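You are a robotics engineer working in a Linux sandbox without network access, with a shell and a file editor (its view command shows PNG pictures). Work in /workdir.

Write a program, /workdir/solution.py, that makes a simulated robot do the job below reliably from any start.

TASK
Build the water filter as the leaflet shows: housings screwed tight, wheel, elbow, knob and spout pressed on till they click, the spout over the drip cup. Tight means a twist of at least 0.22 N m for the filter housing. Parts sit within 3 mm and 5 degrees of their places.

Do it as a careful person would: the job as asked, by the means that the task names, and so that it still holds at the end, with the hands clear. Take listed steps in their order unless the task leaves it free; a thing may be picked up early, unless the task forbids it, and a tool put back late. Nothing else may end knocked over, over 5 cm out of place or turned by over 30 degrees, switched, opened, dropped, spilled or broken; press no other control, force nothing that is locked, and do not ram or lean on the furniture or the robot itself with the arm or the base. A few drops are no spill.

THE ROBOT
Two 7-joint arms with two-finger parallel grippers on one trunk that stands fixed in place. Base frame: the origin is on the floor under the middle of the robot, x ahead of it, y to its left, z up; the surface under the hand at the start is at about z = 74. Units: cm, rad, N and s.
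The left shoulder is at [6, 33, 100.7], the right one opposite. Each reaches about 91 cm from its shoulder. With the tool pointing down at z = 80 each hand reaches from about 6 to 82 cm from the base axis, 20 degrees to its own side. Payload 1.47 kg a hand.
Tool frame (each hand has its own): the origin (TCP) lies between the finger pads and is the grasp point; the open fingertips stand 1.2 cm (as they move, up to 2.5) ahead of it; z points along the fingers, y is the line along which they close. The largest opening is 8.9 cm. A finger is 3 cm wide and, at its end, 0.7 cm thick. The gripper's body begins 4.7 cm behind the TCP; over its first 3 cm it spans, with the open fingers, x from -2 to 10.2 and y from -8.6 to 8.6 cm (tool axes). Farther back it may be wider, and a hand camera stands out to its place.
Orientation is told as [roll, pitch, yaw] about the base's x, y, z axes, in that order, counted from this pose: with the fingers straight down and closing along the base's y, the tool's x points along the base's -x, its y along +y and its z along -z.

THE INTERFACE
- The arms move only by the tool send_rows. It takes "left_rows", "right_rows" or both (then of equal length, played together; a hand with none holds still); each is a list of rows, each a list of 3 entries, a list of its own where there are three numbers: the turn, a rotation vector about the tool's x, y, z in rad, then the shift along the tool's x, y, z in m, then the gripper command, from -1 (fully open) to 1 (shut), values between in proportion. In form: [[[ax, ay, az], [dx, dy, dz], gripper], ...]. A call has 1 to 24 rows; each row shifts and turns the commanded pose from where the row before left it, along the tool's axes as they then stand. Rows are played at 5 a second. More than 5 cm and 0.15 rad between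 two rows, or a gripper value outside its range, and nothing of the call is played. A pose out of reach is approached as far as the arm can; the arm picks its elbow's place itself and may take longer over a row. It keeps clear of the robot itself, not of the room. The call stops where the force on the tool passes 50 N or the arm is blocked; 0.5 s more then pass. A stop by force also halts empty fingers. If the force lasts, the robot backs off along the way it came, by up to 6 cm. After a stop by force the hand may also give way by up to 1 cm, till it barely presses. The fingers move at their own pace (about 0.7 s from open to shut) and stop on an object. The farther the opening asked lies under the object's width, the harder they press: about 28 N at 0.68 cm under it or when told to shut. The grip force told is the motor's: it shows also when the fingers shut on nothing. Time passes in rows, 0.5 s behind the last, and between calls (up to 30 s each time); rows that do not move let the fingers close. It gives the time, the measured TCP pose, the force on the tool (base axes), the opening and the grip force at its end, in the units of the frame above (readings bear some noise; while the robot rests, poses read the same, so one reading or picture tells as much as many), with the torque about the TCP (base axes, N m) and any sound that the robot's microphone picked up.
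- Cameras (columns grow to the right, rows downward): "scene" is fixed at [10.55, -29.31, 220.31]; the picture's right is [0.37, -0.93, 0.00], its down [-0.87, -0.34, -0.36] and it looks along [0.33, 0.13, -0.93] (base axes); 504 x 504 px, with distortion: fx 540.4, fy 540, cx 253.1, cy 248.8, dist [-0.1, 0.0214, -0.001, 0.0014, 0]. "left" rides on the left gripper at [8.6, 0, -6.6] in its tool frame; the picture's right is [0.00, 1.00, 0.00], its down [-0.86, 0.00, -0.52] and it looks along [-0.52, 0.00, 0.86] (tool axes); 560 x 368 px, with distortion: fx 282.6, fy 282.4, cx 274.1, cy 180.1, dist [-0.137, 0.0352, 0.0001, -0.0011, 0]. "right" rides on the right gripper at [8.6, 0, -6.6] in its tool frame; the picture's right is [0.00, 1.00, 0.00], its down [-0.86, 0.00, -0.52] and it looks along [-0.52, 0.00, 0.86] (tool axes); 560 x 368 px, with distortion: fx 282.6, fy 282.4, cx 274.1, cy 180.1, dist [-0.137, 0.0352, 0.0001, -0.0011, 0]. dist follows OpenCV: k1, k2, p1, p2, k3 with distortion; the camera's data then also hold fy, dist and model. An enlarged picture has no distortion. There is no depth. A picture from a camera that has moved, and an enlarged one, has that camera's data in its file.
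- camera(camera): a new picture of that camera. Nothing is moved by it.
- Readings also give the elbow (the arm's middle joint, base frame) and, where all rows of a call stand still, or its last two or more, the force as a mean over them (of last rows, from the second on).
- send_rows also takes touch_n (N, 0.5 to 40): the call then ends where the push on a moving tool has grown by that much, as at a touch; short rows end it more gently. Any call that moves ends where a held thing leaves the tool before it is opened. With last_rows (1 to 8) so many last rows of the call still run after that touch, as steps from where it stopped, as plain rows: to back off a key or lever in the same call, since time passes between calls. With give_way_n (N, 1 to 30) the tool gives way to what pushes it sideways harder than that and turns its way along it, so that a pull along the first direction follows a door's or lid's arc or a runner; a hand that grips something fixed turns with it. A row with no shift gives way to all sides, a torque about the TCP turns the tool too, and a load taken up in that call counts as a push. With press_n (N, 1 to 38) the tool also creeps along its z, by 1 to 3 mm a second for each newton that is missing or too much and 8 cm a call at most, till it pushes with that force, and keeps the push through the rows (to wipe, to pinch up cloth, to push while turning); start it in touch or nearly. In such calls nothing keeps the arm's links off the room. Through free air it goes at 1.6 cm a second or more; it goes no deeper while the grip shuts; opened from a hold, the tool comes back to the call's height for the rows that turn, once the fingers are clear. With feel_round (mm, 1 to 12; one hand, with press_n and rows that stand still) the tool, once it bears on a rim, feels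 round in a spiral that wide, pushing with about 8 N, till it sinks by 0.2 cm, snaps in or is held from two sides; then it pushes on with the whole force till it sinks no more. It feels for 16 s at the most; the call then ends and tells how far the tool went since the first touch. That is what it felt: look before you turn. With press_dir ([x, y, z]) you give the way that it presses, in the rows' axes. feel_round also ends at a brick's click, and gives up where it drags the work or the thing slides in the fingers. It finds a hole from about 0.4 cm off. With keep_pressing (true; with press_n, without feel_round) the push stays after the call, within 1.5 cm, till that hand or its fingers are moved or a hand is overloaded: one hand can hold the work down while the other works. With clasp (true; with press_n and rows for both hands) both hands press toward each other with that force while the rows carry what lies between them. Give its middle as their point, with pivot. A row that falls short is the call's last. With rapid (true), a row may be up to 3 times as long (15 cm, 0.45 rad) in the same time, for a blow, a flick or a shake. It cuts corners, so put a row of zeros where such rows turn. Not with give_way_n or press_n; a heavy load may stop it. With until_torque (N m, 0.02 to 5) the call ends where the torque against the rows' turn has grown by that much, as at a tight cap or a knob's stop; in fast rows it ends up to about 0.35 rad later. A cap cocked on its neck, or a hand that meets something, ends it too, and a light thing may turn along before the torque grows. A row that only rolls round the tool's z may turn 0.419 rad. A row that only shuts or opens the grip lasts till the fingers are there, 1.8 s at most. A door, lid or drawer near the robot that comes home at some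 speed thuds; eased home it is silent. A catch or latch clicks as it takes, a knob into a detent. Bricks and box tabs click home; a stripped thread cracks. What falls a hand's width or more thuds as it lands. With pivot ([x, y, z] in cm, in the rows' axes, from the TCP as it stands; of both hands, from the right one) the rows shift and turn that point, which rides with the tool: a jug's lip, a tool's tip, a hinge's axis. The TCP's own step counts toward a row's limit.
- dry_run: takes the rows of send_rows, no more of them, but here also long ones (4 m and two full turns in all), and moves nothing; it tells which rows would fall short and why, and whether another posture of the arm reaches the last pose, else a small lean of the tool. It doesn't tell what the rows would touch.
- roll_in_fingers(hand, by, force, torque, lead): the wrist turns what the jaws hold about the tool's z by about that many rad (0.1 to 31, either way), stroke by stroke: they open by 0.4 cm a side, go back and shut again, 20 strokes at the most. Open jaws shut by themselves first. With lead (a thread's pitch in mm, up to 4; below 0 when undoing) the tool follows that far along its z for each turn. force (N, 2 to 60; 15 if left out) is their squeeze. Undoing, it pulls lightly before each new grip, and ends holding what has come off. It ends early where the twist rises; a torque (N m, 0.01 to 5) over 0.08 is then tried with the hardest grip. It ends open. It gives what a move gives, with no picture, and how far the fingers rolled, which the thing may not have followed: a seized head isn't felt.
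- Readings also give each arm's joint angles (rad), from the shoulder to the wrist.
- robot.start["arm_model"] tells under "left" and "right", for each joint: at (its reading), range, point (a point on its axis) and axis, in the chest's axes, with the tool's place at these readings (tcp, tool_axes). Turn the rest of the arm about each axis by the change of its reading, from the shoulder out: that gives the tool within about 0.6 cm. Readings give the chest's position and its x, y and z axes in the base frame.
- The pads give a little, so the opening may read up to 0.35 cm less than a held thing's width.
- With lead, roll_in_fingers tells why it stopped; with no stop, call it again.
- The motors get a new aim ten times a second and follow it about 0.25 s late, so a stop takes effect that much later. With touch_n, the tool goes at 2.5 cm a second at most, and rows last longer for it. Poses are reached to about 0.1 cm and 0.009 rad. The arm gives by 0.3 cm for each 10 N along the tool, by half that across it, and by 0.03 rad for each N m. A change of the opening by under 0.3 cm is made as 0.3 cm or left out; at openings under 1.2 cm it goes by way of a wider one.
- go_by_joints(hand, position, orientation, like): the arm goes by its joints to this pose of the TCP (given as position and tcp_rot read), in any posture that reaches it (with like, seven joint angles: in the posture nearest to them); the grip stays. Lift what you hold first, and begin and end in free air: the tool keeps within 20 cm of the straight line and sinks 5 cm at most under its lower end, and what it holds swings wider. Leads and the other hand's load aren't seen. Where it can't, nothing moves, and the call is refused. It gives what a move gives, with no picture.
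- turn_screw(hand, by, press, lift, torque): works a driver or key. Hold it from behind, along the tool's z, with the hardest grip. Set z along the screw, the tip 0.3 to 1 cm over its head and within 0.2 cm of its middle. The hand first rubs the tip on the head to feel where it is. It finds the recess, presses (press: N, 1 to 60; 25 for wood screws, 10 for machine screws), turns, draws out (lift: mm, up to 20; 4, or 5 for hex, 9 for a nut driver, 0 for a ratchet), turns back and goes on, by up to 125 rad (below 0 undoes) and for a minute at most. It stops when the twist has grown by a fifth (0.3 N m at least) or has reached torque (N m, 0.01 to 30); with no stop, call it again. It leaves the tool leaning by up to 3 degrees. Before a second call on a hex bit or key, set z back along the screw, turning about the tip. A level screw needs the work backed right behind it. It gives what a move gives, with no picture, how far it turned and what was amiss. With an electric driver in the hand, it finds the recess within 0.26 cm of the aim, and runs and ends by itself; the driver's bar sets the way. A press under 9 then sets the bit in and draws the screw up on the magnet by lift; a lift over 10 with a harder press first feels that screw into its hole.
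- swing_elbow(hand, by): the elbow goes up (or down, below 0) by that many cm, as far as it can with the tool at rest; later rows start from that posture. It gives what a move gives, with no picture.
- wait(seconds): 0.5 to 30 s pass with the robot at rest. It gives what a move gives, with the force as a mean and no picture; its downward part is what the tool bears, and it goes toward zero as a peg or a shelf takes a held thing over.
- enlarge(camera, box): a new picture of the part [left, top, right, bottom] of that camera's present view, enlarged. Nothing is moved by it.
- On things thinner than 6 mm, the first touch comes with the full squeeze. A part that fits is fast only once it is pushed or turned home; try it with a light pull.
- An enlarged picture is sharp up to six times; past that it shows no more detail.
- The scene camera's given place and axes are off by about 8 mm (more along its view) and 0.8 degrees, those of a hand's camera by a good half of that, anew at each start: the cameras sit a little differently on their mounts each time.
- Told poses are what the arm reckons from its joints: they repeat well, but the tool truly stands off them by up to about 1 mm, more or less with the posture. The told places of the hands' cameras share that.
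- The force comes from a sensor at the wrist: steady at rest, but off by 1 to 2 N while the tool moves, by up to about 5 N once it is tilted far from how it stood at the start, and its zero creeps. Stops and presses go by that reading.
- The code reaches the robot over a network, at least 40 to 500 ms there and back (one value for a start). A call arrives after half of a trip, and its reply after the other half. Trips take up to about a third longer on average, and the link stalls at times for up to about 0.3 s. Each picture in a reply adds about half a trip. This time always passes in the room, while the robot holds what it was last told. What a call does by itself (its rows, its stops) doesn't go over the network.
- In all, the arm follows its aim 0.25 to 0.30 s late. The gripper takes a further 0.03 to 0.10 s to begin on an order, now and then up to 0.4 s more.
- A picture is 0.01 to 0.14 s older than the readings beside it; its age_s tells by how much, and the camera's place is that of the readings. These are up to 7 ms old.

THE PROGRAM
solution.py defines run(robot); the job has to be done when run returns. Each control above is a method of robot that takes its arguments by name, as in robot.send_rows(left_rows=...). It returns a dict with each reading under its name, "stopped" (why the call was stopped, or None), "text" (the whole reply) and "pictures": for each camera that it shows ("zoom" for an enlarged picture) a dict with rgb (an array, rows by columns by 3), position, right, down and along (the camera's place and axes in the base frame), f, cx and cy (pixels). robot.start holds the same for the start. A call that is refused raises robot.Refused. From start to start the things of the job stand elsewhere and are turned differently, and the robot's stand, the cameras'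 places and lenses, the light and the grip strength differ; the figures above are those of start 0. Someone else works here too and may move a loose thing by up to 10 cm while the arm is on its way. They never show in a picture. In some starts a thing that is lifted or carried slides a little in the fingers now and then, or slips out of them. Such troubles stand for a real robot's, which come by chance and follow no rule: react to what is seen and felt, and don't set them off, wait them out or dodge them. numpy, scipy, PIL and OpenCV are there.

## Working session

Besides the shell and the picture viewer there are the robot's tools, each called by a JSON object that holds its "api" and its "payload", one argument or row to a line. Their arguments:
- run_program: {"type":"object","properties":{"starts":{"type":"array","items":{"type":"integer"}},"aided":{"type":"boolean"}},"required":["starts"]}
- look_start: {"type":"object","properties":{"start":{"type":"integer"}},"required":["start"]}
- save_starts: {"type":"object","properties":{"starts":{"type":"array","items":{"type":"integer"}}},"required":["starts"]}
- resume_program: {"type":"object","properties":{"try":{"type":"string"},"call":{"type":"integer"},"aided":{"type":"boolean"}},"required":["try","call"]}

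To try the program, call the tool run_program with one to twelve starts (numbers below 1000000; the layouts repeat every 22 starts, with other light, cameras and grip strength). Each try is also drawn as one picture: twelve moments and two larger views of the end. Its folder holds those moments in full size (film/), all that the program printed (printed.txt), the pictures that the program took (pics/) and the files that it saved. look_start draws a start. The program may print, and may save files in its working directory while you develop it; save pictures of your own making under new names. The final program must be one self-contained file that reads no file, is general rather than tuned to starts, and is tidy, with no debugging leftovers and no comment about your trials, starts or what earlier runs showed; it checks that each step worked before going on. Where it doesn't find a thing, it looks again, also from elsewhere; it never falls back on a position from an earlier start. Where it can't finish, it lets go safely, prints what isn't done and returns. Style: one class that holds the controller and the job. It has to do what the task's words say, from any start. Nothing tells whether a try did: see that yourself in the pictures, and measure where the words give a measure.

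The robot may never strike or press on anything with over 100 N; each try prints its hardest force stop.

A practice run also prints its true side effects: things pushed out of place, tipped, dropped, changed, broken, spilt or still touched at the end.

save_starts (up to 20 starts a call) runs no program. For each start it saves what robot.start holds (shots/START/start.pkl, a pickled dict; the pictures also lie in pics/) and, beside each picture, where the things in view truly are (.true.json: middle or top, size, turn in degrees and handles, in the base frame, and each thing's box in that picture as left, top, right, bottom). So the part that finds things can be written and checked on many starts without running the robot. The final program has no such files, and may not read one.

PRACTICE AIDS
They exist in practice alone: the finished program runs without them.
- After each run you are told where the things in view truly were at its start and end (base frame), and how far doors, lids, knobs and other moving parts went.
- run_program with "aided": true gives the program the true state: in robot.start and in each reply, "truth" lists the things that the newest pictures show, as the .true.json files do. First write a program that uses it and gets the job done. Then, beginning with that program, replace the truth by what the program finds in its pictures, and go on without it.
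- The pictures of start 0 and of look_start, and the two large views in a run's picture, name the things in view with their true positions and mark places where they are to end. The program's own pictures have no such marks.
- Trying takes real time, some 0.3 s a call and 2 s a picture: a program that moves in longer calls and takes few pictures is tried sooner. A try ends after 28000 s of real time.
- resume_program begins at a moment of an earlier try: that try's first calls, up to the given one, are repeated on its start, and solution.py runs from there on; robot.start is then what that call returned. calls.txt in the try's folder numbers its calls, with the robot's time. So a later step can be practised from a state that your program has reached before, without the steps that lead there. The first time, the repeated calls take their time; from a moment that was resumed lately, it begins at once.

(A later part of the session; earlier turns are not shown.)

```bash
cd /workdir; cat src/g_handling.py src/h_job.py
```

```text
    # ------------------------------------------------------------ handling

    def holding(self):
        """Whether the fingers still stand on the load."""
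        return abs(self.gap(self.hand) - self.load.grasp.width) < 0.45

    def check_hold(self):
        if not self.holding():
            raise Failure(f"the {self.load.kind.name} left the fingers")

    def load_frame(self):
        return self.tool(self.hand) @ self.load.in_hand

    def refit_load(self, view):
        """Fits the load's pose in the fingers to a new view."""
        load, (x, y, z) = self.load, view.tool[:3, :3].T
        self.among_others([view], load)

        def fitted(start, play, handicap):
            freedoms = freedoms_of([0.3 * x, 0.03 * y, 0.06 * play * Z], [0.015 * play * y, 0.01 * play * x, 0.01 * play * z])
            frame = fit_edges([view], load.kind.shape, start, freedoms, 0.2 + 0.1 * play, 0.12)[0]
            self.note("load", (frame - load.frame)[:3, 3] @ view.tool[:3, :3], turn_vector(frame[:3, :3] @ load.frame[:3, :3].T) @ view.tool[:3, :3], round(agreement([view], load.kind, frame) - handicap, 2))
            return agreement([view], load.kind, frame) - handicap, frame

        fits = [fitted(load.frame, 1, 0), fitted(load.frame, 6, 0.04), fitted(shifted(load.frame, -0.6 * Z), 4, 0.07)]
        if max(score for score, _ in fits) < FAIR:
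            swung = [nudged(load.frame, np.r_[0, 0, 0, angle * y], view.tool[:3, 3]) for angle in (-0.2, -0.1, 0.1, 0.2)]
            slid = [shifted(load.frame, -way * up) for up in (Z, load.frame[:3, :3] @ load.came_from[2, :3]) for way in (1.3, 2.2)]
            fits += [fitted(start, 2, 0.15) for start in swung] + [fitted(start, 4, 0.1) for start in slid]
        frame = max((LIKELY, fits[0][1]), *fits, key=lambda fit: fit[0])[1]
        self.check_hold()
        load.frame, load.in_hand = frame, inverse(view.tool) @ frame

    def roomy_opening(self, thing, tool, width, plays):
        """The widest of these openings for which the fingers have room beside a thing."""
        relief, openings = self.relief(thing), np.minimum(width + np.array(plays), WIDEST).round(1)
        costs = [crowding(relief, carry(tool, hand_points(opening)), (BLOCKED, 1, 0, 0)) for opening in openings]
        costs = np.array(costs) - 0.5 * np.array(plays)
        return openings[costs.argmin() if costs.min() < BLOCKED / 2 else -1]

    def take(self, move):
        """Grips a thing where a last look from above it shows it to be."""
        thing, hand, grasp = move.thing, move.hand, move.grasp
        self.note("TAKE", thing.kind.name, hand, "cost", round(move.cost, 1), "lean", round(np.degrees(angle_between(move.frame[:3, :3] @ grasp.tool[:3, 2], -Z))), "w", grasp.width, thing.frame[:3, 3])
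        thing.frame, tool = move.frame, move.frame @ grasp.tool
        self.set_opening(hand, self.roomy_opening(thing, tool, grasp.width, (2.4, 2.0, 1.6, 1.3, 1.0)))
        self.travel(hand, move.joints, raised(tool, HOVER))
        self.expect(thing, self.picture(hand))
        self.glide(hand, raised(thing.frame @ grasp.tool, 3.5), touch_n=12)
        if self.state["stopped"] or self.glide(hand, thing.frame @ grasp.tool, 0.6, touch_n=6):
            shun(thing.kind, grasp)
            raise Failure(f"the fingers met something on their way to the {thing.kind.name}", thing)
        self.set_opening(hand, 0)
        self.load, thing.hand, thing.grasp, thing.came_from = thing, hand, grasp, thing.frame
        thing.in_hand = inverse(self.tool(hand)) @ thing.frame
        thing.in_hand[1, 3] = inverse(grasp.tool)[1, 3]
        if grasp.is_rough and not is_round(thing.kind, thing.frame):
            grasp.width = max(self.gap(hand), 0.9)
        if not self.holding():
            shun(thing.kind, grasp)
            raise Failure(f"the fingers did not close on the {thing.kind.name}")

    def lift(self, rise):
        if self.glide(self.hand, shifted(self.tool(self.hand), Z * rise), 1.5, touch_n=15) or not self.holding():
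            raise Failure(f"the {self.load.kind.name} did not come up")

    def bring_over(self, goals, rise):
        """Carries the load to above the handiest of the goals, which it returns."""
        load = self.load
        held = SimpleNamespace(tool=inverse(load.in_hand), width=load.grasp.width)
        grasps = [held, load.grasp] if np.abs(held.tool - load.grasp.tool).max() < 0.3 else [held]
        arm, start = self.arms[load.hand], self.joints(load.hand)
        for cost, end, joints in zip(*reach_for(arm, self.relief(), shifted(goals, 0.25 * Z), grasps, (0, 0.7), rise, start)):
            if cost < BLOCKED:
                self.travel(load.hand, joints)
                return goals[end]
        raise Failure(f"the {load.kind.name} cannot be brought to its place")

    def move_load(self, frame, step=2.5, **options):
        return self.glide(self.hand, frame @ inverse(self.load.in_hand), step, **options)

    def lower(self, goal, beyond, force=5):
        """Lowers the load to the goal and on, till it touches; tells how far above the goal it is then."""
        self.move_load(shifted(goal, -Z * beyond), 0.2, touch_n=force)
        self.check_hold()
        self.note("height", (self.load_frame() - goal)[:3, 3])
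        return (self.load_frame() - goal)[2, 3]

    def push(self, force, spiral):
        """Presses the load down; with a spiral (in mm), it first feels round for the way in."""
        options = {"feel_round": spiral} if spiral else {}
        self.send(self.hand, [STILL] * (3 if spiral else 5), press_n=force, press_dir=self.downward(self.hand), **options)
        self.check_hold()

    def centre_load(self, goal):
        """Works off what little the arm has left the load beside the goal."""
        for _ in range(8):
            rest = (goal - self.load_frame())[:3, 3] * (1, 1, 0)
            if np.linalg.norm(rest) > 0.045:
                self.glide(self.hand, shifted(self.tool(self.hand), 0.8 * rest), touch_n=5)

    def let_go(self):
        load, tool = self.load, self.tool(self.hand)
        load.frame, self.load = self.load_frame(), None
        plays = (0.5,) if load.kind is RING else (2.4, 1.6, 1.0, 0.7)
        self.set_opening(self.hand, self.roomy_opening(load, tool, load.grasp.width, plays))
        backed = [] if lifts_off(load, tool, self.openings[self.hand]) else [tool @ pose(-5 * Z)]
        for stop in (*backed, raised([tool, *backed][-1], HOVER)):
            if self.glide(self.hand, stop, 1.5, touch_n=6):
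                raise Failure(f"the fingers caught on the {load.kind.name}", load)

    def set_down(self, goals):
        """Puts the load down on the table, at one of the goals."""
        load = self.load
        goal = self.bring_over(goals, 3)
        self.refit_load(self.picture(self.hand))
        if self.move_load(shifted(goal, 0.8 * Z), touch_n=8) or self.lower(goal, 0.8) > 0.6:
            raise Failure(f"something is in the way of the {load.kind.name}")
        self.let_go()
        load.frame, load.flat, load.score = goal, True, SURE
        self.expect(load, self.picture(self.hand))

    def turn_in_place(self, move, turns):
        """Grips a thing and takes it through these turns about its own axis."""
        self.take(move)
        tools = move.thing.frame @ turns @ inverse(move.thing.in_hand)
        if self.pass_through(self.hand, tools, touch_n=12):
            raise Failure(f"the {move.thing.kind.name} does not turn")
        self.let_go()
        self.expect(move.thing, self.picture(self.hand))

    def insert(self, seat):
        """Lowers the load into its seat, aiming by what the hand's camera shows of both."""
        goal = self.bring_over(goals_at(self.base, seat), seat.depth + 2.5)
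        on_base, leeway = inverse(self.base.frame) @ goal, 0.3 if seat.kind is HOUSING else 0.9 if seat.kind is RING else 0.5
        for spiral in (3, 4, 5, 5):
            for _ in range(2):
                view = self.picture(self.hand)
                self.refit_load(view)
                self.expect(self.base, view, reach=0.3)
                goal = self.base.frame @ on_base
                self.note("off", (goal - self.load.frame)[:3, 3])
                self.move_load(shifted(goal, Z * (seat.depth + 0.4)), 1.0, touch_n=8)
            height = self.lower(goal, 0.0 if seat.kind is RING else 0.6)
            if height > leeway and seat.kind is not RING:
                self.push(8, spiral)
                if seat.kind is SPOUT and not self.has_clicked(seat):
                    self.refit_load(self.picture(self.hand))
                height = (self.load_frame() - goal)[2, 3]
                self.note("height", height)
            is_astray = seat.kind is SPOUT and np.linalg.norm((self.load_frame() - goal)[:2, 3]) > 0.7
            if self.has_clicked(seat) or height < leeway + 0.2 and not is_astray:
                return goal
            self.lift(seat.depth + 1.5 - height)
        raise Failure(f"the {seat.kind.name} does not go into its place")

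    def press_ring_down(self, ring, seat):
        """Nudges the low side of a ring to the collar that it hangs on, and wipes the high side off it. Tells if it could."""
        out, middle = unit(-ring.frame[:3, 2] * ring.frame[2, 2] * (1, 1, 0)), carry(self.base.frame, seat.frame[:3, 3])
        astray = max((middle - middle_of(ring)) @ out, 0)
        wide, move = round(min(6.2 + 2 * astray, WIDEST), 1), None
        for height in (0.3, 2.2):
            spot = thing_at(astride(wide), pose(middle + height * Z, axes_along(Z, out)))
            move = move or best_move(self.arms, spot, self.relief(ring))
        if move is None:
            return False
        hand, on_base = move.hand, inverse(self.base.frame) @ move.frame @ move.grasp.tool
        self.set_opening(hand, wide)
        self.travel(hand, move.joints)
        self.expect(self.base, self.picture(hand), reach=0.2)
        low, height = self.base.frame @ on_base, move.frame[2, 3] - middle[2]
        high = shifted(low, (3 - height) * Z)
        self.glide(hand, high, touch_n=8)
        if height < 1 and not self.glide(hand, low, 0.4, touch_n=4):
            self.set_opening(hand, 5.5)
            self.set_opening(hand, wide)
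            astray = 0
        high = shifted(high, -(0.25 + astray) * out) @ pose(Z * (fingertip(wide) - fingertip(4.8)))
        self.glide(hand, high, 1.0, touch_n=8)
        self.set_opening(hand, 4.8)
        self.glide(hand, shifted(high, -1.4 * Z), 0.1, touch_n=2)
        self.glide(hand, shifted(self.tool(hand), (0.55 + astray) * out), 0.03, press_n=4, press_dir=self.downward(hand))
        self.note("height of ring", '%.1f/%.1f/%.2f/%.2f' % (wide, height, astray, (self.tool(hand) - high)[2, 3] + 3))
        self.glide(hand, shifted(self.tool(hand), HOVER * Z), touch_n=20)
        self.check_placed(ring, self.base.frame @ seat.frame)
        return True

    def press_home(self, seat):
        """Pushes the load on, harder and harder, till it clicks; the tall spout may cant, and is worked straight."""
        pushes = ((16, 0), (22, 0), (22, 3), (28, 5)) if seat.kind is SPOUT else ((16, 0), (22, 0), (28, 0), (36, 0))
        for force, spiral in pushes:
            if not self.has_clicked(seat):
                self.push(force, spiral)

    def screw_tight(self, housing, seat):
        move = best_move(self.arms, housing, self.relief(housing), choice=straight_grasps(HOUSING))
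        if move is None:
            raise Failure("the housing cannot be gripped from above")
        self.take(move)
        for _ in range(3):
            if self.call("roll_in_fingers", hand=self.hand, by=31, torque=TIGHT, lead=1.8):
                break
        if "torque asked" in (self.state["stopped"] or ""):
            self.fast.append(seat)
        self.let_go()
        self.check_placed(housing, self.base.frame @ seat.frame)

    # ------------------------------------------------------------ the job

    def move_to_seat(self, thing, seat, relief):
        """The best move of a thing to its seat, or else to its perch; or None.

        A thing that has a perch goes straight to its seat only if it stands and can be held firmly.
        """
        perches = [perch for perch in self.perches if perch.kind is thing.kind]
        ways = [(perch, None) for perch in perches]
        if thing.frame[2, 2] > 0.9 or not perches:
            ways.insert(0, (seat, [grasp for grasp in thing.kind.grasps if grasp.is_firm]))
        for place, choice in ways:
            goals = shifted(goals_at(self.base, place), 0.25 * Z)
            move = best_move(self.arms, thing, relief, goals, relief, place.depth + 2.5, choice)
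            if move:
                return SimpleNamespace(**{**vars(move), "cost": move.cost + 6 * (place is not seat)}, seat=place)
        return None

    def add_perch(self, perch, leeway):
        """Finds the turns in which a part can stand loosely in a socket, to be gripped anew from above."""
        home = last_seat(perch.kind)
        relief, frames, skin_of = self.relief_before(home, []), perch.frame @ turns_of(24), perch.kind.shape.skin
        moves = [self.move_to_seat(thing_at(perch.kind, self.base.frame @ frame), home, relief) for frame in frames]
        costs = np.array([move.cost if move else BLOCKED for move in moves])
        costs += crowding(relief, spread(self.base.frame @ frames, skin_of[skin_of[:, 2] > 2.5]), (0, 0, BLOCKED, 0))
        perch.frames = frames[costs < costs.min() + leeway]
        self.perches.append(perch)

    def relief_before(self, seat, things):
        """The relief with these things, and the filter as it will stand when the seat's turn comes."""
        before = SEATS[:[other is seat for other in SEATS].index(True)]
        return relief_of(self.ground, [thing_at(built(before), self.base.frame), *things])

    def shift_aside(self, thing, seat):
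        """Moves a thing to a free spot, best one from where a hand can take it to its seat. Tells if it could."""
        relief, later = self.relief(thing), self.relief_before(seat, self.others(thing, self.base))
        if best_move(self.arms, thing, relief) is None:
            return False
        options = []
        for rest in thing.kind.rests + thing.kind.tumbles:
            for rank, goals in enumerate(free_places(later, thing.kind, rest, 6)):
                if options and min(cost for cost, _, _ in options) < 4 + 0.5 * rank:
                    break
                for some in [goals] if is_round(thing.kind, rest) else [goals[first::6] for first in range(min(len(goals), 6))]:
                    move = best_move(self.arms, thing, relief, shifted(some, 0.25 * Z), relief, 3)
                    if move:
                        onward = self.move_to_seat(thing_at(thing.kind, shifted(move.goal, -0.25 * Z)), seat, later)
                        options.append((move.cost + 0.5 * rank + (onward.cost if onward else 40 - 8 * rest[2, 2]), move, some))
        if not options:
            return False
        cost, move, goals = min(options, key=lambda option: option[0])
        self.note("STAGE", thing.kind.name, round(cost, 1), move.goal[:3, 3])
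        self.take(move)
        self.lift(HOVER)
        self.set_down(goals if is_round(thing.kind, move.goal) else shifted(move.goal[None], -0.25 * Z))
        return True

    def swing_spout(self, spout, cost_of):
        """Turns the standing spout about its stem toward where it costs least; None there means no use. Tells if it could."""
        relief, options = self.relief(spout), []
        moves = list(filter(None, (best_move(self.arms, spout, relief, choice=[grasp]) for grasp in FROM_ABOVE)))
        for way in (1, -1):
            sweep = spout.frame @ turns_of(48)[way * np.arange(25)]
            reaches = [(move, reach_along(self.arms[move.hand], relief, move.joints, sweep @ move.grasp.tool, 2.4)) for move in moves]
            for steps in range(2, 25):
                if crowding(relief, spread(sweep[:steps + 1], NECK), (1, 1, 0, 0)).any():
                    break
                cost = cost_of(thing_at(SPOUT, sweep[steps]))
                options += [(cost - 0.3 * min(steps, 9) + move.cost + (reach <= steps) * (10 + steps - reach),
                             move, sweep[:min(reach, steps + 1)]) for move, reach in reaches if reach > 2 and cost is not None]
        if options:
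            cost, move, sweep = min(options, key=lambda option: option[0])
            self.note("PARK", round(cost, 1), len(sweep))
            self.turn_in_place(move, inverse(sweep[0]) @ sweep)
        return bool(options)

    def swing_spout_clear(self, spout, blocked, choice):
        """Turns the spout so that the blocked thing can be reached. Tells if it could."""
        home = last_seat(SPOUT)
        later = self.relief_before(home, self.others(self.base, *self.loose()))

        def cost_of(turned):
            pick = best_move(self.arms, blocked, relief_of(self.ground, [*self.others(spout, blocked), turned]), choice=choice)
            if pick is None:
                return None
            onward = self.move_to_seat(turned, home, later)
            to_base = distance_to(BASE.shape, carry(inverse(self.base.frame) @ turned.frame, NECK) * (1, 1, 0)).min()
            return pick.cost + (onward.cost if onward else 30) + 0.5 * max(8 - to_base, 0)

        return self.swing_spout(spout, cost_of)

    def swing_spout_to_hand(self, spout, seat):
        """Turns the spout so that a hand can take it straight to its seat, best with its foot in sight. Tells if it did."""
        relief, goals = self.relief(spout), shifted(goals_at(self.base, seat), 0.25 * Z)
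        firm = [grasp for grasp in SPOUT.grasps if grasp.is_firm]
        aims = [([grasp for grasp in firm if grasp.tool[1, 0] > 0.2], 7), (firm, BLOCKED)]

        def cost_of(turned, choice, limit):
            onward = best_move(self.arms, turned, relief, goals, relief, seat.depth + 2.5, choice)
            return onward.cost if onward and onward.cost < limit else None

        for choice, limit in aims[self.spout_swings >= 2:]:
            if spout.frame[2, 2] < 0.99 or cost_of(spout, choice, limit + 4) is not None:
                break
            if self.swing_spout(spout, partial(cost_of, choice=choice, limit=limit)):
                self.spout_swings += 1
                return True
        return False

    def aim_spout(self, spout, seat):
        """Takes a spout that has gone home askew by its neck, and turns it over the drip cup. Tells if it did."""
        def askew():
            return heading((inverse(self.base.frame @ seat.frame) @ spout.frame)[:, 0])

        if abs(askew()) < 0.04 + 0.015 * self.spout_aims or not is_upright(spout.frame):
            return False
        move = best_move(self.arms, spout, self.relief(spout), choice=[grasp for grasp in FROM_ABOVE if not grasp.is_firm])
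        if move is None:
            return False
        self.spout_aims += 1
        self.note("AIM", np.degrees(askew()))
        self.take(move)
        self.move_load(spout.frame @ yawed((0, 0, 0), -askew()), 0.12, touch_n=8)
        self.send(self.hand, [STILL] * 5)
        self.let_go()
        self.check_placed(spout, self.base.frame @ seat.frame)
        return True

    def clear_way_to(self, blocked, choice=None):
        """Moves away a part that keeps the hands from the blocked one; the spout is turned in its stand. Tells if it could."""
        def distance(other):
            return distance_to(other.kind.shape, carry(inverse(other.frame), [middle_of(blocked)]))[0]

        near = sorted((other for other in self.loose() if other is not blocked and distance(other) < 30), key=distance)
        if best_move(self.arms, blocked, self.relief(blocked), choice=choice):
            return False
        for count, other in enumerate(near):
            if best_move(self.arms, blocked, self.relief(blocked, *near[:count + 1]), choice=choice):
                if other.kind is SPOUT and other.frame[2, 2] > 0.9:
                    return self.swing_spout_clear(other, blocked, choice)
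                return self.shift_aside(other, last_seat(other.kind)) or self.clear_way_to(other)
        return False

    def pluck_out(self, thing):
        """Takes a thing out of a tight spot by whatever grip there is room for. Tells if it could."""
        relief, choice = self.relief(thing), rough_grasps(thing)
        rest = pose(-Z * (thing.kind.shape.skin @ thing.frame[2, :3]).min(), thing.frame[:3, :3])
        goals = np.vstack(free_places(relief, thing.kind, rest, 3))
        move = best_move(self.arms, thing, relief, shifted(goals, 0.25 * Z), relief, 3, choice)
        if move is None:
            return self.clear_way_to(thing, choice)
        self.note("PLUCK", thing.kind.name, round(move.cost, 1))
        self.take(move)
        self.lift(HOVER)
        self.set_down(goals)
        self.examine_anew(thing)
        return True

    def bring_in_reach(self, thing, seat):
        """Makes a thing easier to take; before it comes to a rough grip, the thing is looked at closely."""
        if self.clear_way_to(thing) or self.shift_aside(thing, seat):
            return
        if not thing.is_examined:
            self.examine_anew(thing)
        elif not self.pluck_out(thing):
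            raise Failure(f"no hand can get at the {thing.kind.name}", thing)

    def fetch_early(self):
        """Moves the parts out that the growing filter would shut in."""
        for thing in self.loose():
            seat = last_seat(thing.kind)
            fixed = self.others(self.base, *self.loose())
            now = best_move(self.arms, thing, relief_of(self.ground, [self.base, *fixed]))
            later = best_move(self.arms, thing, self.relief_before(seat, fixed))
            if now and (later is None or later.cost > now.cost + 4):
                self.bring_in_reach(thing, seat)
                return False
        return True

    def misfit(self, thing, seat):
        """How far a part shows from its seat, in units of what a picture can tell; a click counts for more than that."""
        local, middle = inverse(self.base.frame @ seat.frame) @ thing.frame, thing.kind.middle
        shift, symmetry = np.linalg.norm(carry(local, middle) - middle), thing.kind.symmetry
        if thing.kind is RING:
            return shift / 0.42
        yaw = np.abs(np.angle(np.exp(1j * heading(local[:, 0]) * symmetry))) / symmetry
        leeway = 2.5 if self.has_clicked(seat) else 1
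        return max(max(shift / 0.55, angle_between(local[:3, 2], Z) / 0.14) / leeway, yaw / 0.1 * (symmetry <= 2))

    def put_in(self, move):
        thing, seat = move.thing, move.seat
        self.take(move)
        if self.has_clicked(seat):
            self.glide(self.hand, shifted(self.tool(self.hand), 1.5 * Z), 0.3, touch_n=35)
        self.fast = [other for other in self.fast if other is not seat]
        self.lift(HOVER)
        goal = self.insert(seat)
        if seat.clicks:
            self.press_home(seat)
        elif thing.kind is RING:
            self.centre_load(goal)
        self.let_go()
        self.check_placed(thing, goal if thing.kind is HOUSING else shifted(goal, -Z * seat.drop))

    def fetch(self, candidates, seat):
        """Puts one of the candidates into the seat, or else makes that easier."""
        if seat.kind is SPOUT and not self.has_clicked(seat) and self.swing_spout_to_hand(candidates[0], seat):
            return
        move = cheapest(self.move_to_seat(thing, seat, self.relief(thing)) for thing in candidates)
        if move:
            self.put_in(move)
        elif not self.clear_way_to(thing_at(seat.kind, shifted(goals_at(self.base, seat)[0], 0.25 * Z))):
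            pick = cheapest(best_move(self.arms, thing, self.relief(thing)) for thing in candidates)
            self.bring_in_reach(pick.thing if pick else candidates[0], seat)

    def advance(self):
        """Takes one step toward filling the first open seat; tells if it is filled."""
        seat = self.open_seats()[0]
        if not self.loose(seat.kind):
            raise Failure(f"no {seat.kind.name} is to be seen")
        thing = min(self.loose(seat.kind), key=lambda thing: self.misfit(thing, seat))
        misfit = self.misfit(thing, seat)
        if seat.kind is SPOUT and self.has_clicked(seat) and misfit < 4 and self.aim_spout(thing, seat):
            return False
        if misfit < 1 and (among(seat, self.fast) or not seat.clicks and seat.kind is not HOUSING):
            self.things = self.others(thing)
            self.set_filled([*self.filled, seat])
            self.note("SEATED", seat.kind.name)
            return True
        offset = np.linalg.norm((middle_of(thing) - carry(self.base.frame, seat.frame[:3, 3]))[:2])
        hangs = seat.kind is RING and offset < 2 and 0.7 < abs(thing.frame[2, 2]) < 0.999
        if misfit < 2 and seat.kind is HOUSING:
            self.screw_tight(thing, seat)
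        elif not (hangs and self.press_ring_down(thing, seat)):
            self.fetch([thing] if misfit < 6 else self.loose(seat.kind), seat)
        return False

    def put_away(self):
        """Puts the load down on a free spot, or else where it came from, or else where it is."""
        load, hand = self.load, self.hand
        self.glide(hand, shifted(self.tool(hand), Z * 4), 1.5, touch_n=15)
        relief = self.relief()
        places = [goal for rest in load.kind.rests for goals in free_places(relief, load.kind, rest, 4) for goal in goals]
        for goals in filter(None, (places, [load.came_from])):
            with suppress(Failure):
                if self.load is not None and self.holding():
                    self.set_down(np.array(goals))
        if self.load is not None and self.holding():
            self.glide(hand, shifted(self.tool(hand), Z * (TABLE - self.tool(hand)[2, 3])), 0.5, touch_n=5)
            self.let_go()

    def free_hand(self):
        """Puts down what the working hand holds and takes it clear."""
        if self.load is not None and self.holding():
            self.put_away()
        if self.load is not None:
            self.set_opening(self.hand, max(self.gap(self.hand), self.load.grasp.width) + 0.8)
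            self.things, self.load = self.others(self.load), None
        self.glide(self.hand, raised(self.tool(self.hand), HOVER), 1.5, touch_n=15)

    def inspect(self):
        """Looks the filter over from three sides."""
        self.review(self.views_of(carry(self.base.frame, (0, -2, 8)), 32, 3))
        return True

    def persist(self, step):
        """Repeats a step till it tells that it is done, and sets right what went wrong on the way."""
        failure, point = None, None
        for _ in range(12):
            try:
                if point is not None:
                    self.free_hand()
                    self.look_again(point, failure.suspect)
                    point = None
                if step():
                    return
            except Failure as trouble:
                print(f"Trying again: {trouble}.")
                self.note("FAILURE", trouble)
                failure, point = trouble, self.tool(self.hand)[:3, 3]
        raise failure or Failure("a part cannot be brought to its place")

    def build(self):
        self.survey()
        self.add_perch(seat(ELBOW, STAGES[1], 14.15, 1.27), 2)
        self.add_perch(seat(SPOUT, OUTLET, 3.2, 1.6), 7)
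        self.note("SURVEYED")
        self.persist(self.fetch_early)
        self.fill_seats()

    def fill_seats(self):
        for _ in range(2 * len(SEATS)):
            if self.open_seats():
                self.persist(self.advance)
                if not self.open_seats():
                    self.persist(self.inspect)

    def withdraw(self):
        """Lets go of all and folds both arms back, as far as that can be."""
        with suppress(Failure):
            if self.load is not None:
                self.free_hand()
        for hand in sorted(HANDS, key=lambda hand: hand != self.hand):
            with suppress(Failure):
                self.follow(hand, parked(self.joints(hand)), None)

    def work(self):
        try:
            self.build()
        except Failure as failure:
            print(f"Giving up: {failure}.")
        self.withdraw()
        if self.open_seats():
            print("Not in place:", ", ".join(seat.kind.name for seat in self.open_seats()) + ".")
        else:
            print("The water filter is built.")


def run(robot):
    FilterBuilder(robot).work()
```

```bash
cd /workdir; cat src/e_robot.py src/f_finding.py; cat dev/t9.py
```

```text
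# ---------------------------------------------------------------- the robot and its job

class Failure(Exception):
    """A step did not work; suspect is a thing that may not be as it was thought to be."""

    def __init__(self, text, suspect=None):
        super().__init__(text)
        self.suspect = suspect


class Refusal(Failure):
    """The robot would not do a call."""


class FilterBuilder:
    def __init__(self, robot):
        self.robot, self.state = robot, robot.start
        self.arms = {hand: arm_of(robot.start, hand) for hand in HANDS}
        self.openings = dict.fromkeys(HANDS, WIDEST)
        self.lenses = {hand: lens_of(robot.start["pictures"][hand], self.tool(hand)) for hand in HANDS}
        self.things, self.filled, self.fast, self.perches = [], [], [], []
        self.base = self.room = self.load = None
        self.hand, self.spout_swings, self.spout_aims = HANDS[0], 0, 0
        self.ground = np.full(FLOOR_SIZE, 200, np.float32)
        (x0, x1), (y0, y1) = cells_of(np.array([[-30, -48], [78, 50]]))
        self.ground[x0:x1, y0:y1] = TABLE + 16

    # ------------------------------------------------------------ moving

    def call(self, control, **arguments):
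        """Uses a control; tells why it stopped, if it did."""
        try:
            self.state = {**self.state, **getattr(self.robot, control)(**arguments)}
        except self.robot.Refused as refusal:
            raise Refusal(f"{control} was refused ({refusal})") from refusal
        for sound in re.findall(r"\w+", " ".join(re.findall(r"heard:(.*)", self.state["text"]))):
            self.hear(sound)
        return self.state["stopped"]

    def hear(self, sound):
        """Keeps track of the parts that click home, and of those that pop off again."""
        if sound in ("snap", "click"):
            self.fast += [seat for seat in self.open_seats()[:1] if seat.clicks and not among(seat, self.fast)]
        elif sound == "pop" and self.fast and self.fast[-1].clicks and (self.load is None or self.load.kind is self.fast[-1].kind):
            loosened = self.fast.pop()
            self.set_filled([seat for seat in self.filled if seat is not loosened])

    def tool(self, hand):
        axes = Rotation.from_euler("xyz", self.state[f"{hand}_tcp_rot"]).as_matrix() @ FINGERS_DOWN
        return pose(self.state[f"{hand}_position"], axes)

    def joints(self, hand):
        return np.array(self.state[f"{hand}_joint angles"])

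    def gap(self, hand):
        return self.state[f"{hand}_finger_gap"]

    def downward(self, hand):
        """The way down, in the tool's axes."""
        return (-self.tool(hand)[2, :3]).tolist()

    def others(self, *left_out):
        return [thing for thing in self.things if not among(thing, left_out)]

    def relief(self, *left_out):
        return relief_of(self.ground, self.others(self.load, *left_out))

    def send(self, hand, steps, **options):
        """Plays turns and shifts in the tool's axes; tells why they stopped, if they did."""
        grip = float(np.clip(1 - 2 * self.openings[hand] / WIDEST, -1, 1))
        rows = [[[float(a) for a in twist], [float(d) / 100 for d in shift], grip] for twist, shift in steps]
        for first in range(0, len(rows), 24):
            if self.call("send_rows", **{f"{hand}_rows": rows[first:first + 24]}, **options):
                break
        return self.state["stopped"]

    def pass_through(self, hand, tools, **options):
        """Moves the tool through a close row of poses, the first of which it has."""
        steps = [inverse(first) @ second for first, second in zip(tools, tools[1:])]
        return self.send(hand, [(turn_vector(step[:3, :3]), step[:3, 3]) for step in steps], **options)

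    def glide(self, hand, goal, step=2.5, **options):
        """Moves the tool on a straight line."""
        tool = self.tool(hand)
        twist, shift = turn_vector(goal[:3, :3] @ tool[:3, :3].T), (goal - tool)[:3, 3]
        shares = np.linspace(0, 1, int(max(np.linalg.norm(shift) / step, np.linalg.norm(twist) / 0.12)) + 2)
        return self.pass_through(hand, [nudged(tool, share * np.r_[shift, twist], tool[:3, 3]) for share in shares], **options)

    def set_opening(self, hand, opening):
        self.openings[hand] = np.clip(opening, 0, WIDEST)
        self.send(hand, [STILL])

    def travel(self, hand, joints, tool=None):
        """Takes the arm to a posture, clear of all that is known to be in the way."""
        for other in HANDS:
            if other != hand and np.abs(parked(self.joints(other)) - self.joints(other))[:6].max() > 0.1:
                self.follow(other, parked(self.joints(other)), None)
        self.follow(hand, joints, tool)

    def follow(self, hand, goal, tool):
        arm, carried = self.arms[hand], hand_points(self.gap(hand))[::2]
        self.hand = hand
        is_loaded = self.load is not None and self.load.hand == hand
        if is_loaded:
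            carried = np.vstack([carried, carry(self.load.in_hand, self.load.kind.shape.skin[:300])])
        cost, route = best_route(arm, self.relief(), self.joints(hand), goal, carried, is_loaded)
        self.note("route" if cost < 400 + 400 * is_loaded else "ROUTE", hand, round(cost))
        stops = [stop for a, b in zip(route, route[1:]) if effort(a, b) > 0
                 for stop in np.linspace(a, b, int(np.abs(b - a)[:6].max() / 1.3) + 2)[1:]]
        for stop in stops:
            self.go_to(hand, stop, tool if tool is not None and stop is stops[-1] else tools_at(arm, stop)[0])

    def go_to(self, hand, joints, tool, splits=2):
        """Takes the arm straight to a posture by its joints; where that is refused, in halves, and at last by rows."""
        arm, start = self.arms[hand], self.joints(hand)
        angles = Rotation.from_matrix(tool[:3, :3] @ FINGERS_DOWN).as_euler("xyz")
        try:
            self.call("go_by_joints", hand=hand, position=tool[:3, 3].tolist(), orientation=angles.tolist(), like=joints.tolist())
        except Refusal:
            self.note("by rows", splits, start, joints, tool[:3, 3], angles)
            if splits:
                self.go_to(hand, (start + joints) / 2, tools_at(arm, (start + joints) / 2)[0], splits - 1)
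                self.go_to(hand, joints, tool, splits - 1)
            else:
                postures = np.linspace(start, joints, int(max(np.abs(joints - start).sum() / 0.12, effort(start, joints) / 1.5)) + 2)
                self.pass_through(hand, [self.tool(hand), *tools_at(arm, postures[1:])])
        if self.state["stopped"] or np.linalg.norm((self.tool(hand) - tool)[:3, 3]) > 2:
            raise Failure(f"the {hand} arm was stopped on its way")

    # ------------------------------------------------------------ looking

    def picture(self, hand):
        """A new view from a hand's camera."""
        self.call("camera", camera=hand)
        if self.load is not None:
            self.load.frame = self.tool(self.load.hand) @ self.load.in_hand
        return view_of(self.state["pictures"][hand], self.lenses[hand], self.tool(hand), self.gap(hand))

    def look_at(self, point, distance, hands=HANDS, earlier=()):
        """A view of the point: from overhead where that can be, and unlike the earlier ones."""
        ways = [Z] + [turn(Z * around) @ turn(Y * lean) @ Z for lean in (0.35, 0.7) for around in EIGHTHS]
        cameras = np.array([pose(point + distance * way, axes_along(-way, turn(Z * roll) @ Y) @ turn(-0.1 * X))
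                            for way in ways for roll in EIGHTHS])
        relief, options = self.relief(), []
        sight = point + (cameras[:, None, :3, 3] - point) * np.linspace(0.2, 1, 25)[:, None]
        costs = 4 * (1 + cameras[:, 2, 2]) + crowding(self.relief()[..., :1] * (len(self.things) > 0), sight, [6.0])
        for view in earlier:
            costs += 4 * (1 - np.linalg.norm(cameras[:, :3, 3] - view.told[:3, 3], axis=1) / (0.6 * distance)).clip(0)
            costs += 1.5 * (cameras[:, :3, 0] @ view.told[:3, 0]).clip(0)
        for hand in hands:
            arm, tools = self.arms[hand], cameras @ inverse(self.lenses[hand].told)
            total = costs + 2 * (1 + tools[:, 2, 2]) + BLOCKED * ((arm.side * tools[:, 1, 3] < -CROSSING) | (tools[:, 0, 3] < 25))
            total += crowding(relief, spread(tools, hand_points(self.gap(hand))[::3]), (0, 0, BLOCKED, 5), 3.0)
            live = np.flatnonzero(total < BLOCKED)
            if len(live):
                joints, strain = postures_for(arm, relief, tools[live])
                total = total[live] + strain + effort(self.joints(hand), joints) / 80
                options.append((total.min(), hand, joints[total.argmin()], tools[live[total.argmin()]]))
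        cost, hand, joints, tool = min(options, key=lambda option: option[0], default=(BLOCKED,) * 4)
        if cost >= BLOCKED and distance < 50:
            return self.look_at(point, distance + 6, hands, earlier)
        if cost >= BLOCKED:
            raise Failure(f"no view of {np.round(point[:2])}")
        self.travel(hand, joints, tool)
        return self.picture(hand)

    def among_others(self, views, thing=None):
        """The views, told what may hide this thing in them."""
        for view in views:
            view.blockers = [(other.kind.shape, other.frame) for other in self.others(thing)]
        return views

    def views_of(self, point, distance, count=2, hands=HANDS):
        views = []
        for _ in range(count):
            views.append(self.look_at(point, distance, hands, views))
        return views

    def close_views(self, thing):
        return self.views_of(middle_of(thing), 19 + np.ptp(thing.kind.shape.skin, axis=0).max() / 2)

    def look_round(self, earlier=()):
        """Views that cover the table, unlike the earlier ones."""
        views = []
        for hand, spots in (("right", ((46, -30), (82, -32), (80, -30), (56, -4))),
                            ("left", ((56, 4), (80, 30), (82, 32), (46, 28)))):
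            for spot in spots:
                near = [view for view in views[-1:] if spot[0] > 70] + list(earlier[len(views):len(views) + 1])
                views.append(self.look_at(np.array([*spot, TABLE]), 42, [hand], near))
        for _ in range(3):
            unseen = (np.abs(MAP - [64, -6]) < [34, 52]).all(-1)
            for view in views:
                pixels, steepness = from_above(view, 0)
                unseen &= (sample(view.clear, pixels) == 0) | (steepness < 0.55)
            unseen = cv2.GaussianBlur(np.float32(unseen), (0, 0), 4 / MAP_CELL)
            if unseen.max() > 0.2:
                spot = MAP[np.unravel_index(unseen.argmax(), MAP_SIZE)].clip((40, -44), (88, 40))
                views.append(self.look_at(np.array([*spot, TABLE]), 40, earlier=views))
        return views

    def loose(self, kind=None):
        """The known parts that are not built in; all, or those of a kind."""
        return [thing for thing in self.things if thing.kind is (kind or thing.kind) and thing.kind.grasps]

    def open_seats(self):
        return [seat for seat in SEATS if not among(seat, self.filled)]

    def has_clicked(self, seat):
        return seat.clicks and among(seat, self.fast)

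    def set_filled(self, seats):
        self.filled, self.base.kind = seats, built(seats)

    def lacking(self, kind):
        return sum(seat.kind is kind for seat in self.open_seats()) - len(self.loose(kind))

    def in_doubt(self):
        return any(self.lacking(seat.kind) for seat in SEATS) or any(thing.score < SURE for thing in self.loose())

    def accept(self, found):
        """Adds the best of these finds, as far as parts are lacking."""
        for thing in sorted(found, key=lambda thing: -thing.score):
            if self.lacking(thing.kind) and not overlaps(thing, self.loose()):
                self.things.append(thing)

    def search(self, views, within=True, tumbled=False):
        """Adds those of the lacking parts that the views show for sure, and returns the likely finds."""
        likely = []
        for group in SEARCH_ORDER:
            wanted = [kind for kind in group if self.lacking(kind)]
            maps_at = colour_maps(views, self.things, self.room) if wanted else None
            for kind in wanted:
                taken = footprints([thing for thing in self.things if thing.kind is not STAND], 0.4)
                allowed = (self.room == 0) & (tumbled | (MAP[..., 0] > 28)) & within & (~taken | (kind is SPOUT))
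                found = find(self.among_others(views), maps_at, kind, self.lacking(kind), allowed, tumbled)
                self.note("found", kind.name, *['(%.1f %.1f %.1f) up %.1f s %.2f' % (*t.frame[:3, 3], t.frame[2, 2], t.score) for t in found[:4]])
                likely += found[:self.lacking(kind) + 2]
                self.accept(thing for thing in found if thing.score > SURE)
        return likely

    def confirm(self):
        """Has a closer look at the parts that were not seen for sure, and at those that may stand higher than they seem to."""
        doubtful = [thing for thing in self.loose() if thing.score < SURE
                    or thing.kind.raised and thing.frame[2, 2] > 0.9 and thing.frame[2, 3] < TABLE + 0.3]
        looks = [(self.views_of(middle_of(thing), 26), footprints([thing], 4)) for thing in doubtful]
        self.things = self.others(*doubtful)
        self.accept([thing for views, within in looks for thing in self.search(views, within)])

    def find_base(self, views):
        """Finds the base in the views; where they do not show it, more are added from elsewhere."""
        kind = built(self.filled)
        self.things = self.others(self.base)
        for _ in range(3):
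            found = find(self.among_others(views), colour_maps(views, [], self.room), kind, 1, self.room == 0)
            if found:
                self.base = found[0]
                self.things.append(self.base)
                return
            views += self.look_round(views)
        raise Failure("the base is not to be seen")

    def calibrate(self, views, distance):
        """Adds two views of the base for each hand, and fits the base and the cameras' places on the hands to all."""
        middle = carry(self.base.frame, STAGES[1] + 4 * Z)
        for hand in sorted(HANDS, key=lambda hand: hand != self.hand):
            views += self.views_of(middle, distance, 2, [hand])
        for reach in (0.8, 0.3, 0.15):
            self.base.frame = fit_edges(self.among_others(views, self.base), BASE.shape, self.base.frame,
                                        freedoms_of([X, Y], [Z * 0.03]), reach, 0.4, list(self.lenses.values()))[0]
        self.note("lenses", *[lens.error * [1, 1, 1, 20, 20, 20] for lens in self.lenses.values()])

    def survey(self):
        """Finds the room, the kit and the true places of the cameras on the hands."""
        views = self.look_round()
        self.room = room_of(bare_table(views)[0])
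        self.find_base(views)
        self.ground = TABLE + on_floor(np.maximum(self.room, 14))
        self.calibrate(views, 27)
        self.room = room_of(bare_table(views)[0])
        kits = next_kit(self.among_others(views), self.room)
        self.things, self.room = self.things + kits, np.maximum(self.room, far_corner(kits))
        self.accept(self.search(views))
        self.ground = ground_of(views, self.things, self.room)
        self.calibrate(views, 17)
        self.confirm()
        if self.in_doubt():
            views += self.look_round(views)
            self.review(views)
        for spout in self.loose(SPOUT):
            guess = shifted(spout.frame, Z * (TABLE - spout.frame[2, 3]))
            self.things.append(thing_at(STAND, settled(self.among_others(views), STAND, [guess], 0.5)[0]))
        self.ground = ground_of(views, self.things, self.room)

    def refit(self, thing, views, reach=0.4, loosely=False):
        """Fits a thing's place to new views, loosely its height and tilt too; tells if they allow that it is there."""
        shape, size = thing.kind.shape, thing.kind.shape.half.max()
        views = [view for view in self.among_others(views, thing) if len(faces_shown(view, thing.kind, thing.frame)) > 8 + size
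                 and len(visible_edges(view, shape, thing.frame, 0.3)[0]) > 8 + 2 * size]
        if not views:
            return True
        turns = [] if is_round(thing.kind, thing.frame) else [Z * reach / size / 3]
        freedoms = freedoms_of([reach * X, reach * Y], turns)
        if loosely:
            freedoms = freedoms_of([0.1 * X, 0.1 * Y, reach * Z], [0.03 * X, 0.03 * Y, *turns])
        if thing.kind is SPOUT and is_upright(thing.frame) and loosely:
            freedoms.append(0.08 * swivel_of(shape, thing.frame))
        swings = (0, -0.13, 0.13, -0.3, 0.3) if among(thing.kind, (ELBOW, SPOUT)) and thing.frame[2, 2] > 0.9 else (0,)
        frames = [fit_edges(views, shape, thing.frame @ yawed((0, 0, 0), swing), freedoms, reach, min(size ** 0.5 / 10, 0.25))[0]
                  for swing in swings]
        scores = [agreement(views, thing.kind, frame) - 0.05 * (swing != 0) for frame, swing in zip(frames, swings)]
        frame, score = frames[np.argmax(scores)], max(scores)
        if len(swings) > 1: self.note("swings", np.array(scores), np.degrees([heading((inverse(thing.frame) @ f)[:, 0]) for f in frames]))
        self.note("refit", thing.kind.name, (frame - thing.frame)[:3, 3], round(score, 2))
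        is_there = score > max(LIKELY, thing.score * (0.4 if thing is self.base else 0.5))
        thing.frame, thing.score = (frame, max(score, thing.score)) if is_there else (thing.frame, 0.0)
        return is_there

    def expect(self, thing, view, **options):
        if not self.refit(thing, [view], **options):
            raise Failure(f"the {thing.kind.name} is not where it should be", thing)

    def check_placed(self, thing, frame):
        """Looks how a part sits that the hand has just left at this pose on the base."""
        view, on_base = self.picture(self.hand), inverse(self.base.frame) @ frame
        thing.frame, thing.flat, thing.score = frame, False, SURE
        self.expect(self.base, view, reach=0.2)
        thing.frame = self.base.frame @ on_base
        if thing.kind is RING:
            views = self.among_others([view, self.look_at(frame[:3, 3], 22, [self.hand], [view])], thing)
            hanging = np.vstack([thing.frame @ turns_of(6) @ pose(at, turn(tilt * X))
                                 for at, tilt in ((0.6 * Z, 0.25), (Z - 0.45 * Y, 0.4))])
            thing.frame, thing.score = best_fit(views, RING, [thing.frame, *hanging])
            if thing.score < FAIR:
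                raise Failure("the sealing ring is not where it should be", thing)
        else:
            self.expect(thing, view, loosely=True)
        self.note("PLACED", thing.kind.name, (inverse(self.base.frame) @ thing.frame)[:3, 3], "tilt", np.degrees(angle_between(thing.frame[:3, 2], Z)).round(1),
                  "yaw", np.degrees(heading((inverse(self.base.frame) @ thing.frame)[:, 0])).round(1), round(thing.score, 2))

    def shows_in_seat(self, seat, views, default):
        """How well the views bear out a part in this seat; the default where they cannot tell."""
        frame = self.base.frame @ seat.frame
        for view in views:
            view.blockers = [(BASE.shape, self.base.frame), *((thing.kind.shape, thing.frame) for thing in self.loose()),
                             *((other.kind.shape, self.base.frame @ other.frame) for other in self.filled if other is not seat)]
        showing = [view for view in views if unblocked(view, carry(frame, seat.kind.shape.skin[:60])).mean() > 0.4]
        if not showing:
            return default
        return agreement(showing, seat.kind, fit_edges(showing, seat.kind.shape, frame, freedoms_of(0.1 * np.eye(3)), 0.2)[0])

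    def is_still_in(self, seat, views):
        """Tells if a seat's part is there; where the views do not bear that out, close ones decide."""
        self.note("SEATS", seat.kind.name, self.shows_in_seat(seat, views, None))
        if self.shows_in_seat(seat, views, 1) > LIKELY:
            return True
        close = self.close_views(thing_at(seat.kind, self.base.frame @ seat.frame))
        self.refit(self.base, close, 0.6)
        self.note("SEATS", seat.kind.name + " close", self.shows_in_seat(seat, close, None))
        return self.shows_in_seat(seat, close, 1) > 0.22

    def check_seats(self, views):
        """Counts a seat as open again where its part has gone."""
        kept = []
        for seat in self.filled[::-1]:
            is_covered = any(np.linalg.norm((other.frame - seat.frame)[:2, 3]) < 1 for other in kept)
            if is_covered or self.is_still_in(seat, views):
                kept.insert(0, seat)
        self.set_filled(kept)

    def fallen(self, views, kind, point, reach, hints=()):
        """The likeliest pose near the point of a lacking part, in whatever way it lies."""
        heights = relief_of(TABLE + on_floor(200 * np.sign(self.room)), self.things)[..., 0]
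        thing = find_fallen(self.among_others(views), kind, heights, point, reach, hints)
        self.note("FALLEN", kind.name, middle_of(thing), "tilt", np.degrees(angle_between(thing.frame[:3, 2], Z)).round(), round(thing.score, 2), "flat", thing.flat, "reach", reach)
        return thing

    def examine(self, finds):
        """Has a close look at finds, the likeliest first, and adds those that it bears out, as they prove to lie."""
        examined = []
        for thing in sorted(finds, key=lambda thing: -thing.score):
            same_kind = [other for other in examined if other.kind is thing.kind]
            if thing.score > LIKELY and self.lacking(thing.kind) and not overlaps(thing, self.loose() + same_kind):
                self.things.append(thing)
                views = self.close_views(thing)
                self.things = self.others(thing)
                examined.append(self.fallen(views, thing.kind, middle_of(thing), 3, [thing.frame]))
                examined[-1].is_examined = True
                self.accept(other for other in examined[-1:] if other.score > SURE + 0.05)
        self.accept(thing for thing in examined if thing.score > FAIR)

    def examine_anew(self, thing):
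        self.things, thing.score = self.others(thing), SURE
        self.examine([thing])

    def verify(self, thing, views):
        """Tells if a thing lies as it was known to; where the views do not bear that out, close ones are added."""
        points = carry(thing.frame, thing.kind.shape.skin[:30])
        showing = [view for view in self.among_others(views, thing) if unblocked(view, points).mean() > 0.6]
        if thing.score and self.refit(thing, showing and best_views(showing, thing.frame, thing.kind), loosely=not thing.flat):
            return True
        views += self.close_views(thing)
        return self.refit(thing, views[-2:], loosely=not thing.flat)

    def review(self, views, point=None):
        """Checks what is known against the views, and searches anew for all parts in doubt, also round the point."""
        stood = self.base.frame
        if not self.verify(self.base, views):
            self.find_base(views + self.look_round(views))
        if np.abs(self.base.frame - stood).max() > 0.2:
            self.refit(self.base, self.views_of(middle_of(self.base), 28), 0.8)
        for thing in self.loose():
            self.verify(thing, views)
        self.check_seats(views)
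        finds = [thing for thing in self.loose() if thing.score < SURE]
        self.things = self.others(*finds)
        for seat in filter(lambda seat: self.lacking(seat.kind), self.open_seats()):
            finds.append(thing_at(seat.kind, self.base.frame @ seat.frame, self.shows_in_seat(seat, views, 0), flat=False))
            if point is not None and seat is last_seat(seat.kind):
                finds.append(self.fallen(views, seat.kind, point, 14))
        known = self.others()
        finds += self.search(views, tumbled=True)
        self.things = known
        self.examine(finds)

    def look_again(self, point, suspect):
        """Brings what is known up to date: round the point, then on the whole table and along the base."""
        if among(suspect, self.loose()):
            self.examine_anew(suspect)
        views = self.views_of(point * (1, 1, 0) + Z * (TABLE + 3), 31, 3)
        self.review(views, point)
        if self.in_doubt():
            self.review(self.look_round(views))
        for along in (-10, 10):
            if self.in_doubt():
                point = carry(self.base.frame, (along, 0, 3))
                self.review(self.views_of(point, 31, 4), point)

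    def note(self, *words):
        pass
from dry import *
class D2(Dry):
    def note(s,*w): print('  note',*w)
s=world(38,D2)
for t in s.things: print(t.kind.name,t.frame[:3,3].round(1),np.degrees(heading(t.frame[:,0])).round())
try:s.build()
except Failure as e:
    s.log.append('FAIL %s'%e);show(s,'/workdir/v/a.png')
print(*s.log)
c=s.loose(COLLAR)[0];sp=s.loose(SPOUT)[0]
print(best_move(s.arms,c,s.relief(c)),best_move(s.arms,c,s.relief(c,sp)) is not None)
for k in range(0,48,2):
    t=thing_at(SPOUT,sp.frame@turns_of(48)[k]);rel=relief_of(s.ground,[*s.others(sp,c),t]);m=best_move(s.arms,c,rel)
    print(k*7.5,m and round(m.cost,1),crowding(s.relief(sp),carry(t.frame,NECK),(1,1,0,0)))
relief=s.relief(sp)
for g in FROM_ABOVE:
    m=best_move(s.arms,sp,relief,choice=[g])
    if m:
        print(g.tool[:3,3].round(1),g.tool[:3,2].round(2),round(m.cost,1),m.hand,[reach_along(s.arms[m.hand],relief,m.joints,(sp.frame@turns_of(48)[way*np.arange(25)])@g.tool,2.4) for way in (1,-1)])
print(len(FROM_ABOVE))
m=best_move(s.arms,c,s.relief(c,sp));print(m.cost,(m.frame@m.grasp.tool)[:3].round(2))
m=best_move(s.arms,c,s.relief(c),choice=rough_grasps(c));print(m and m.cost)
```

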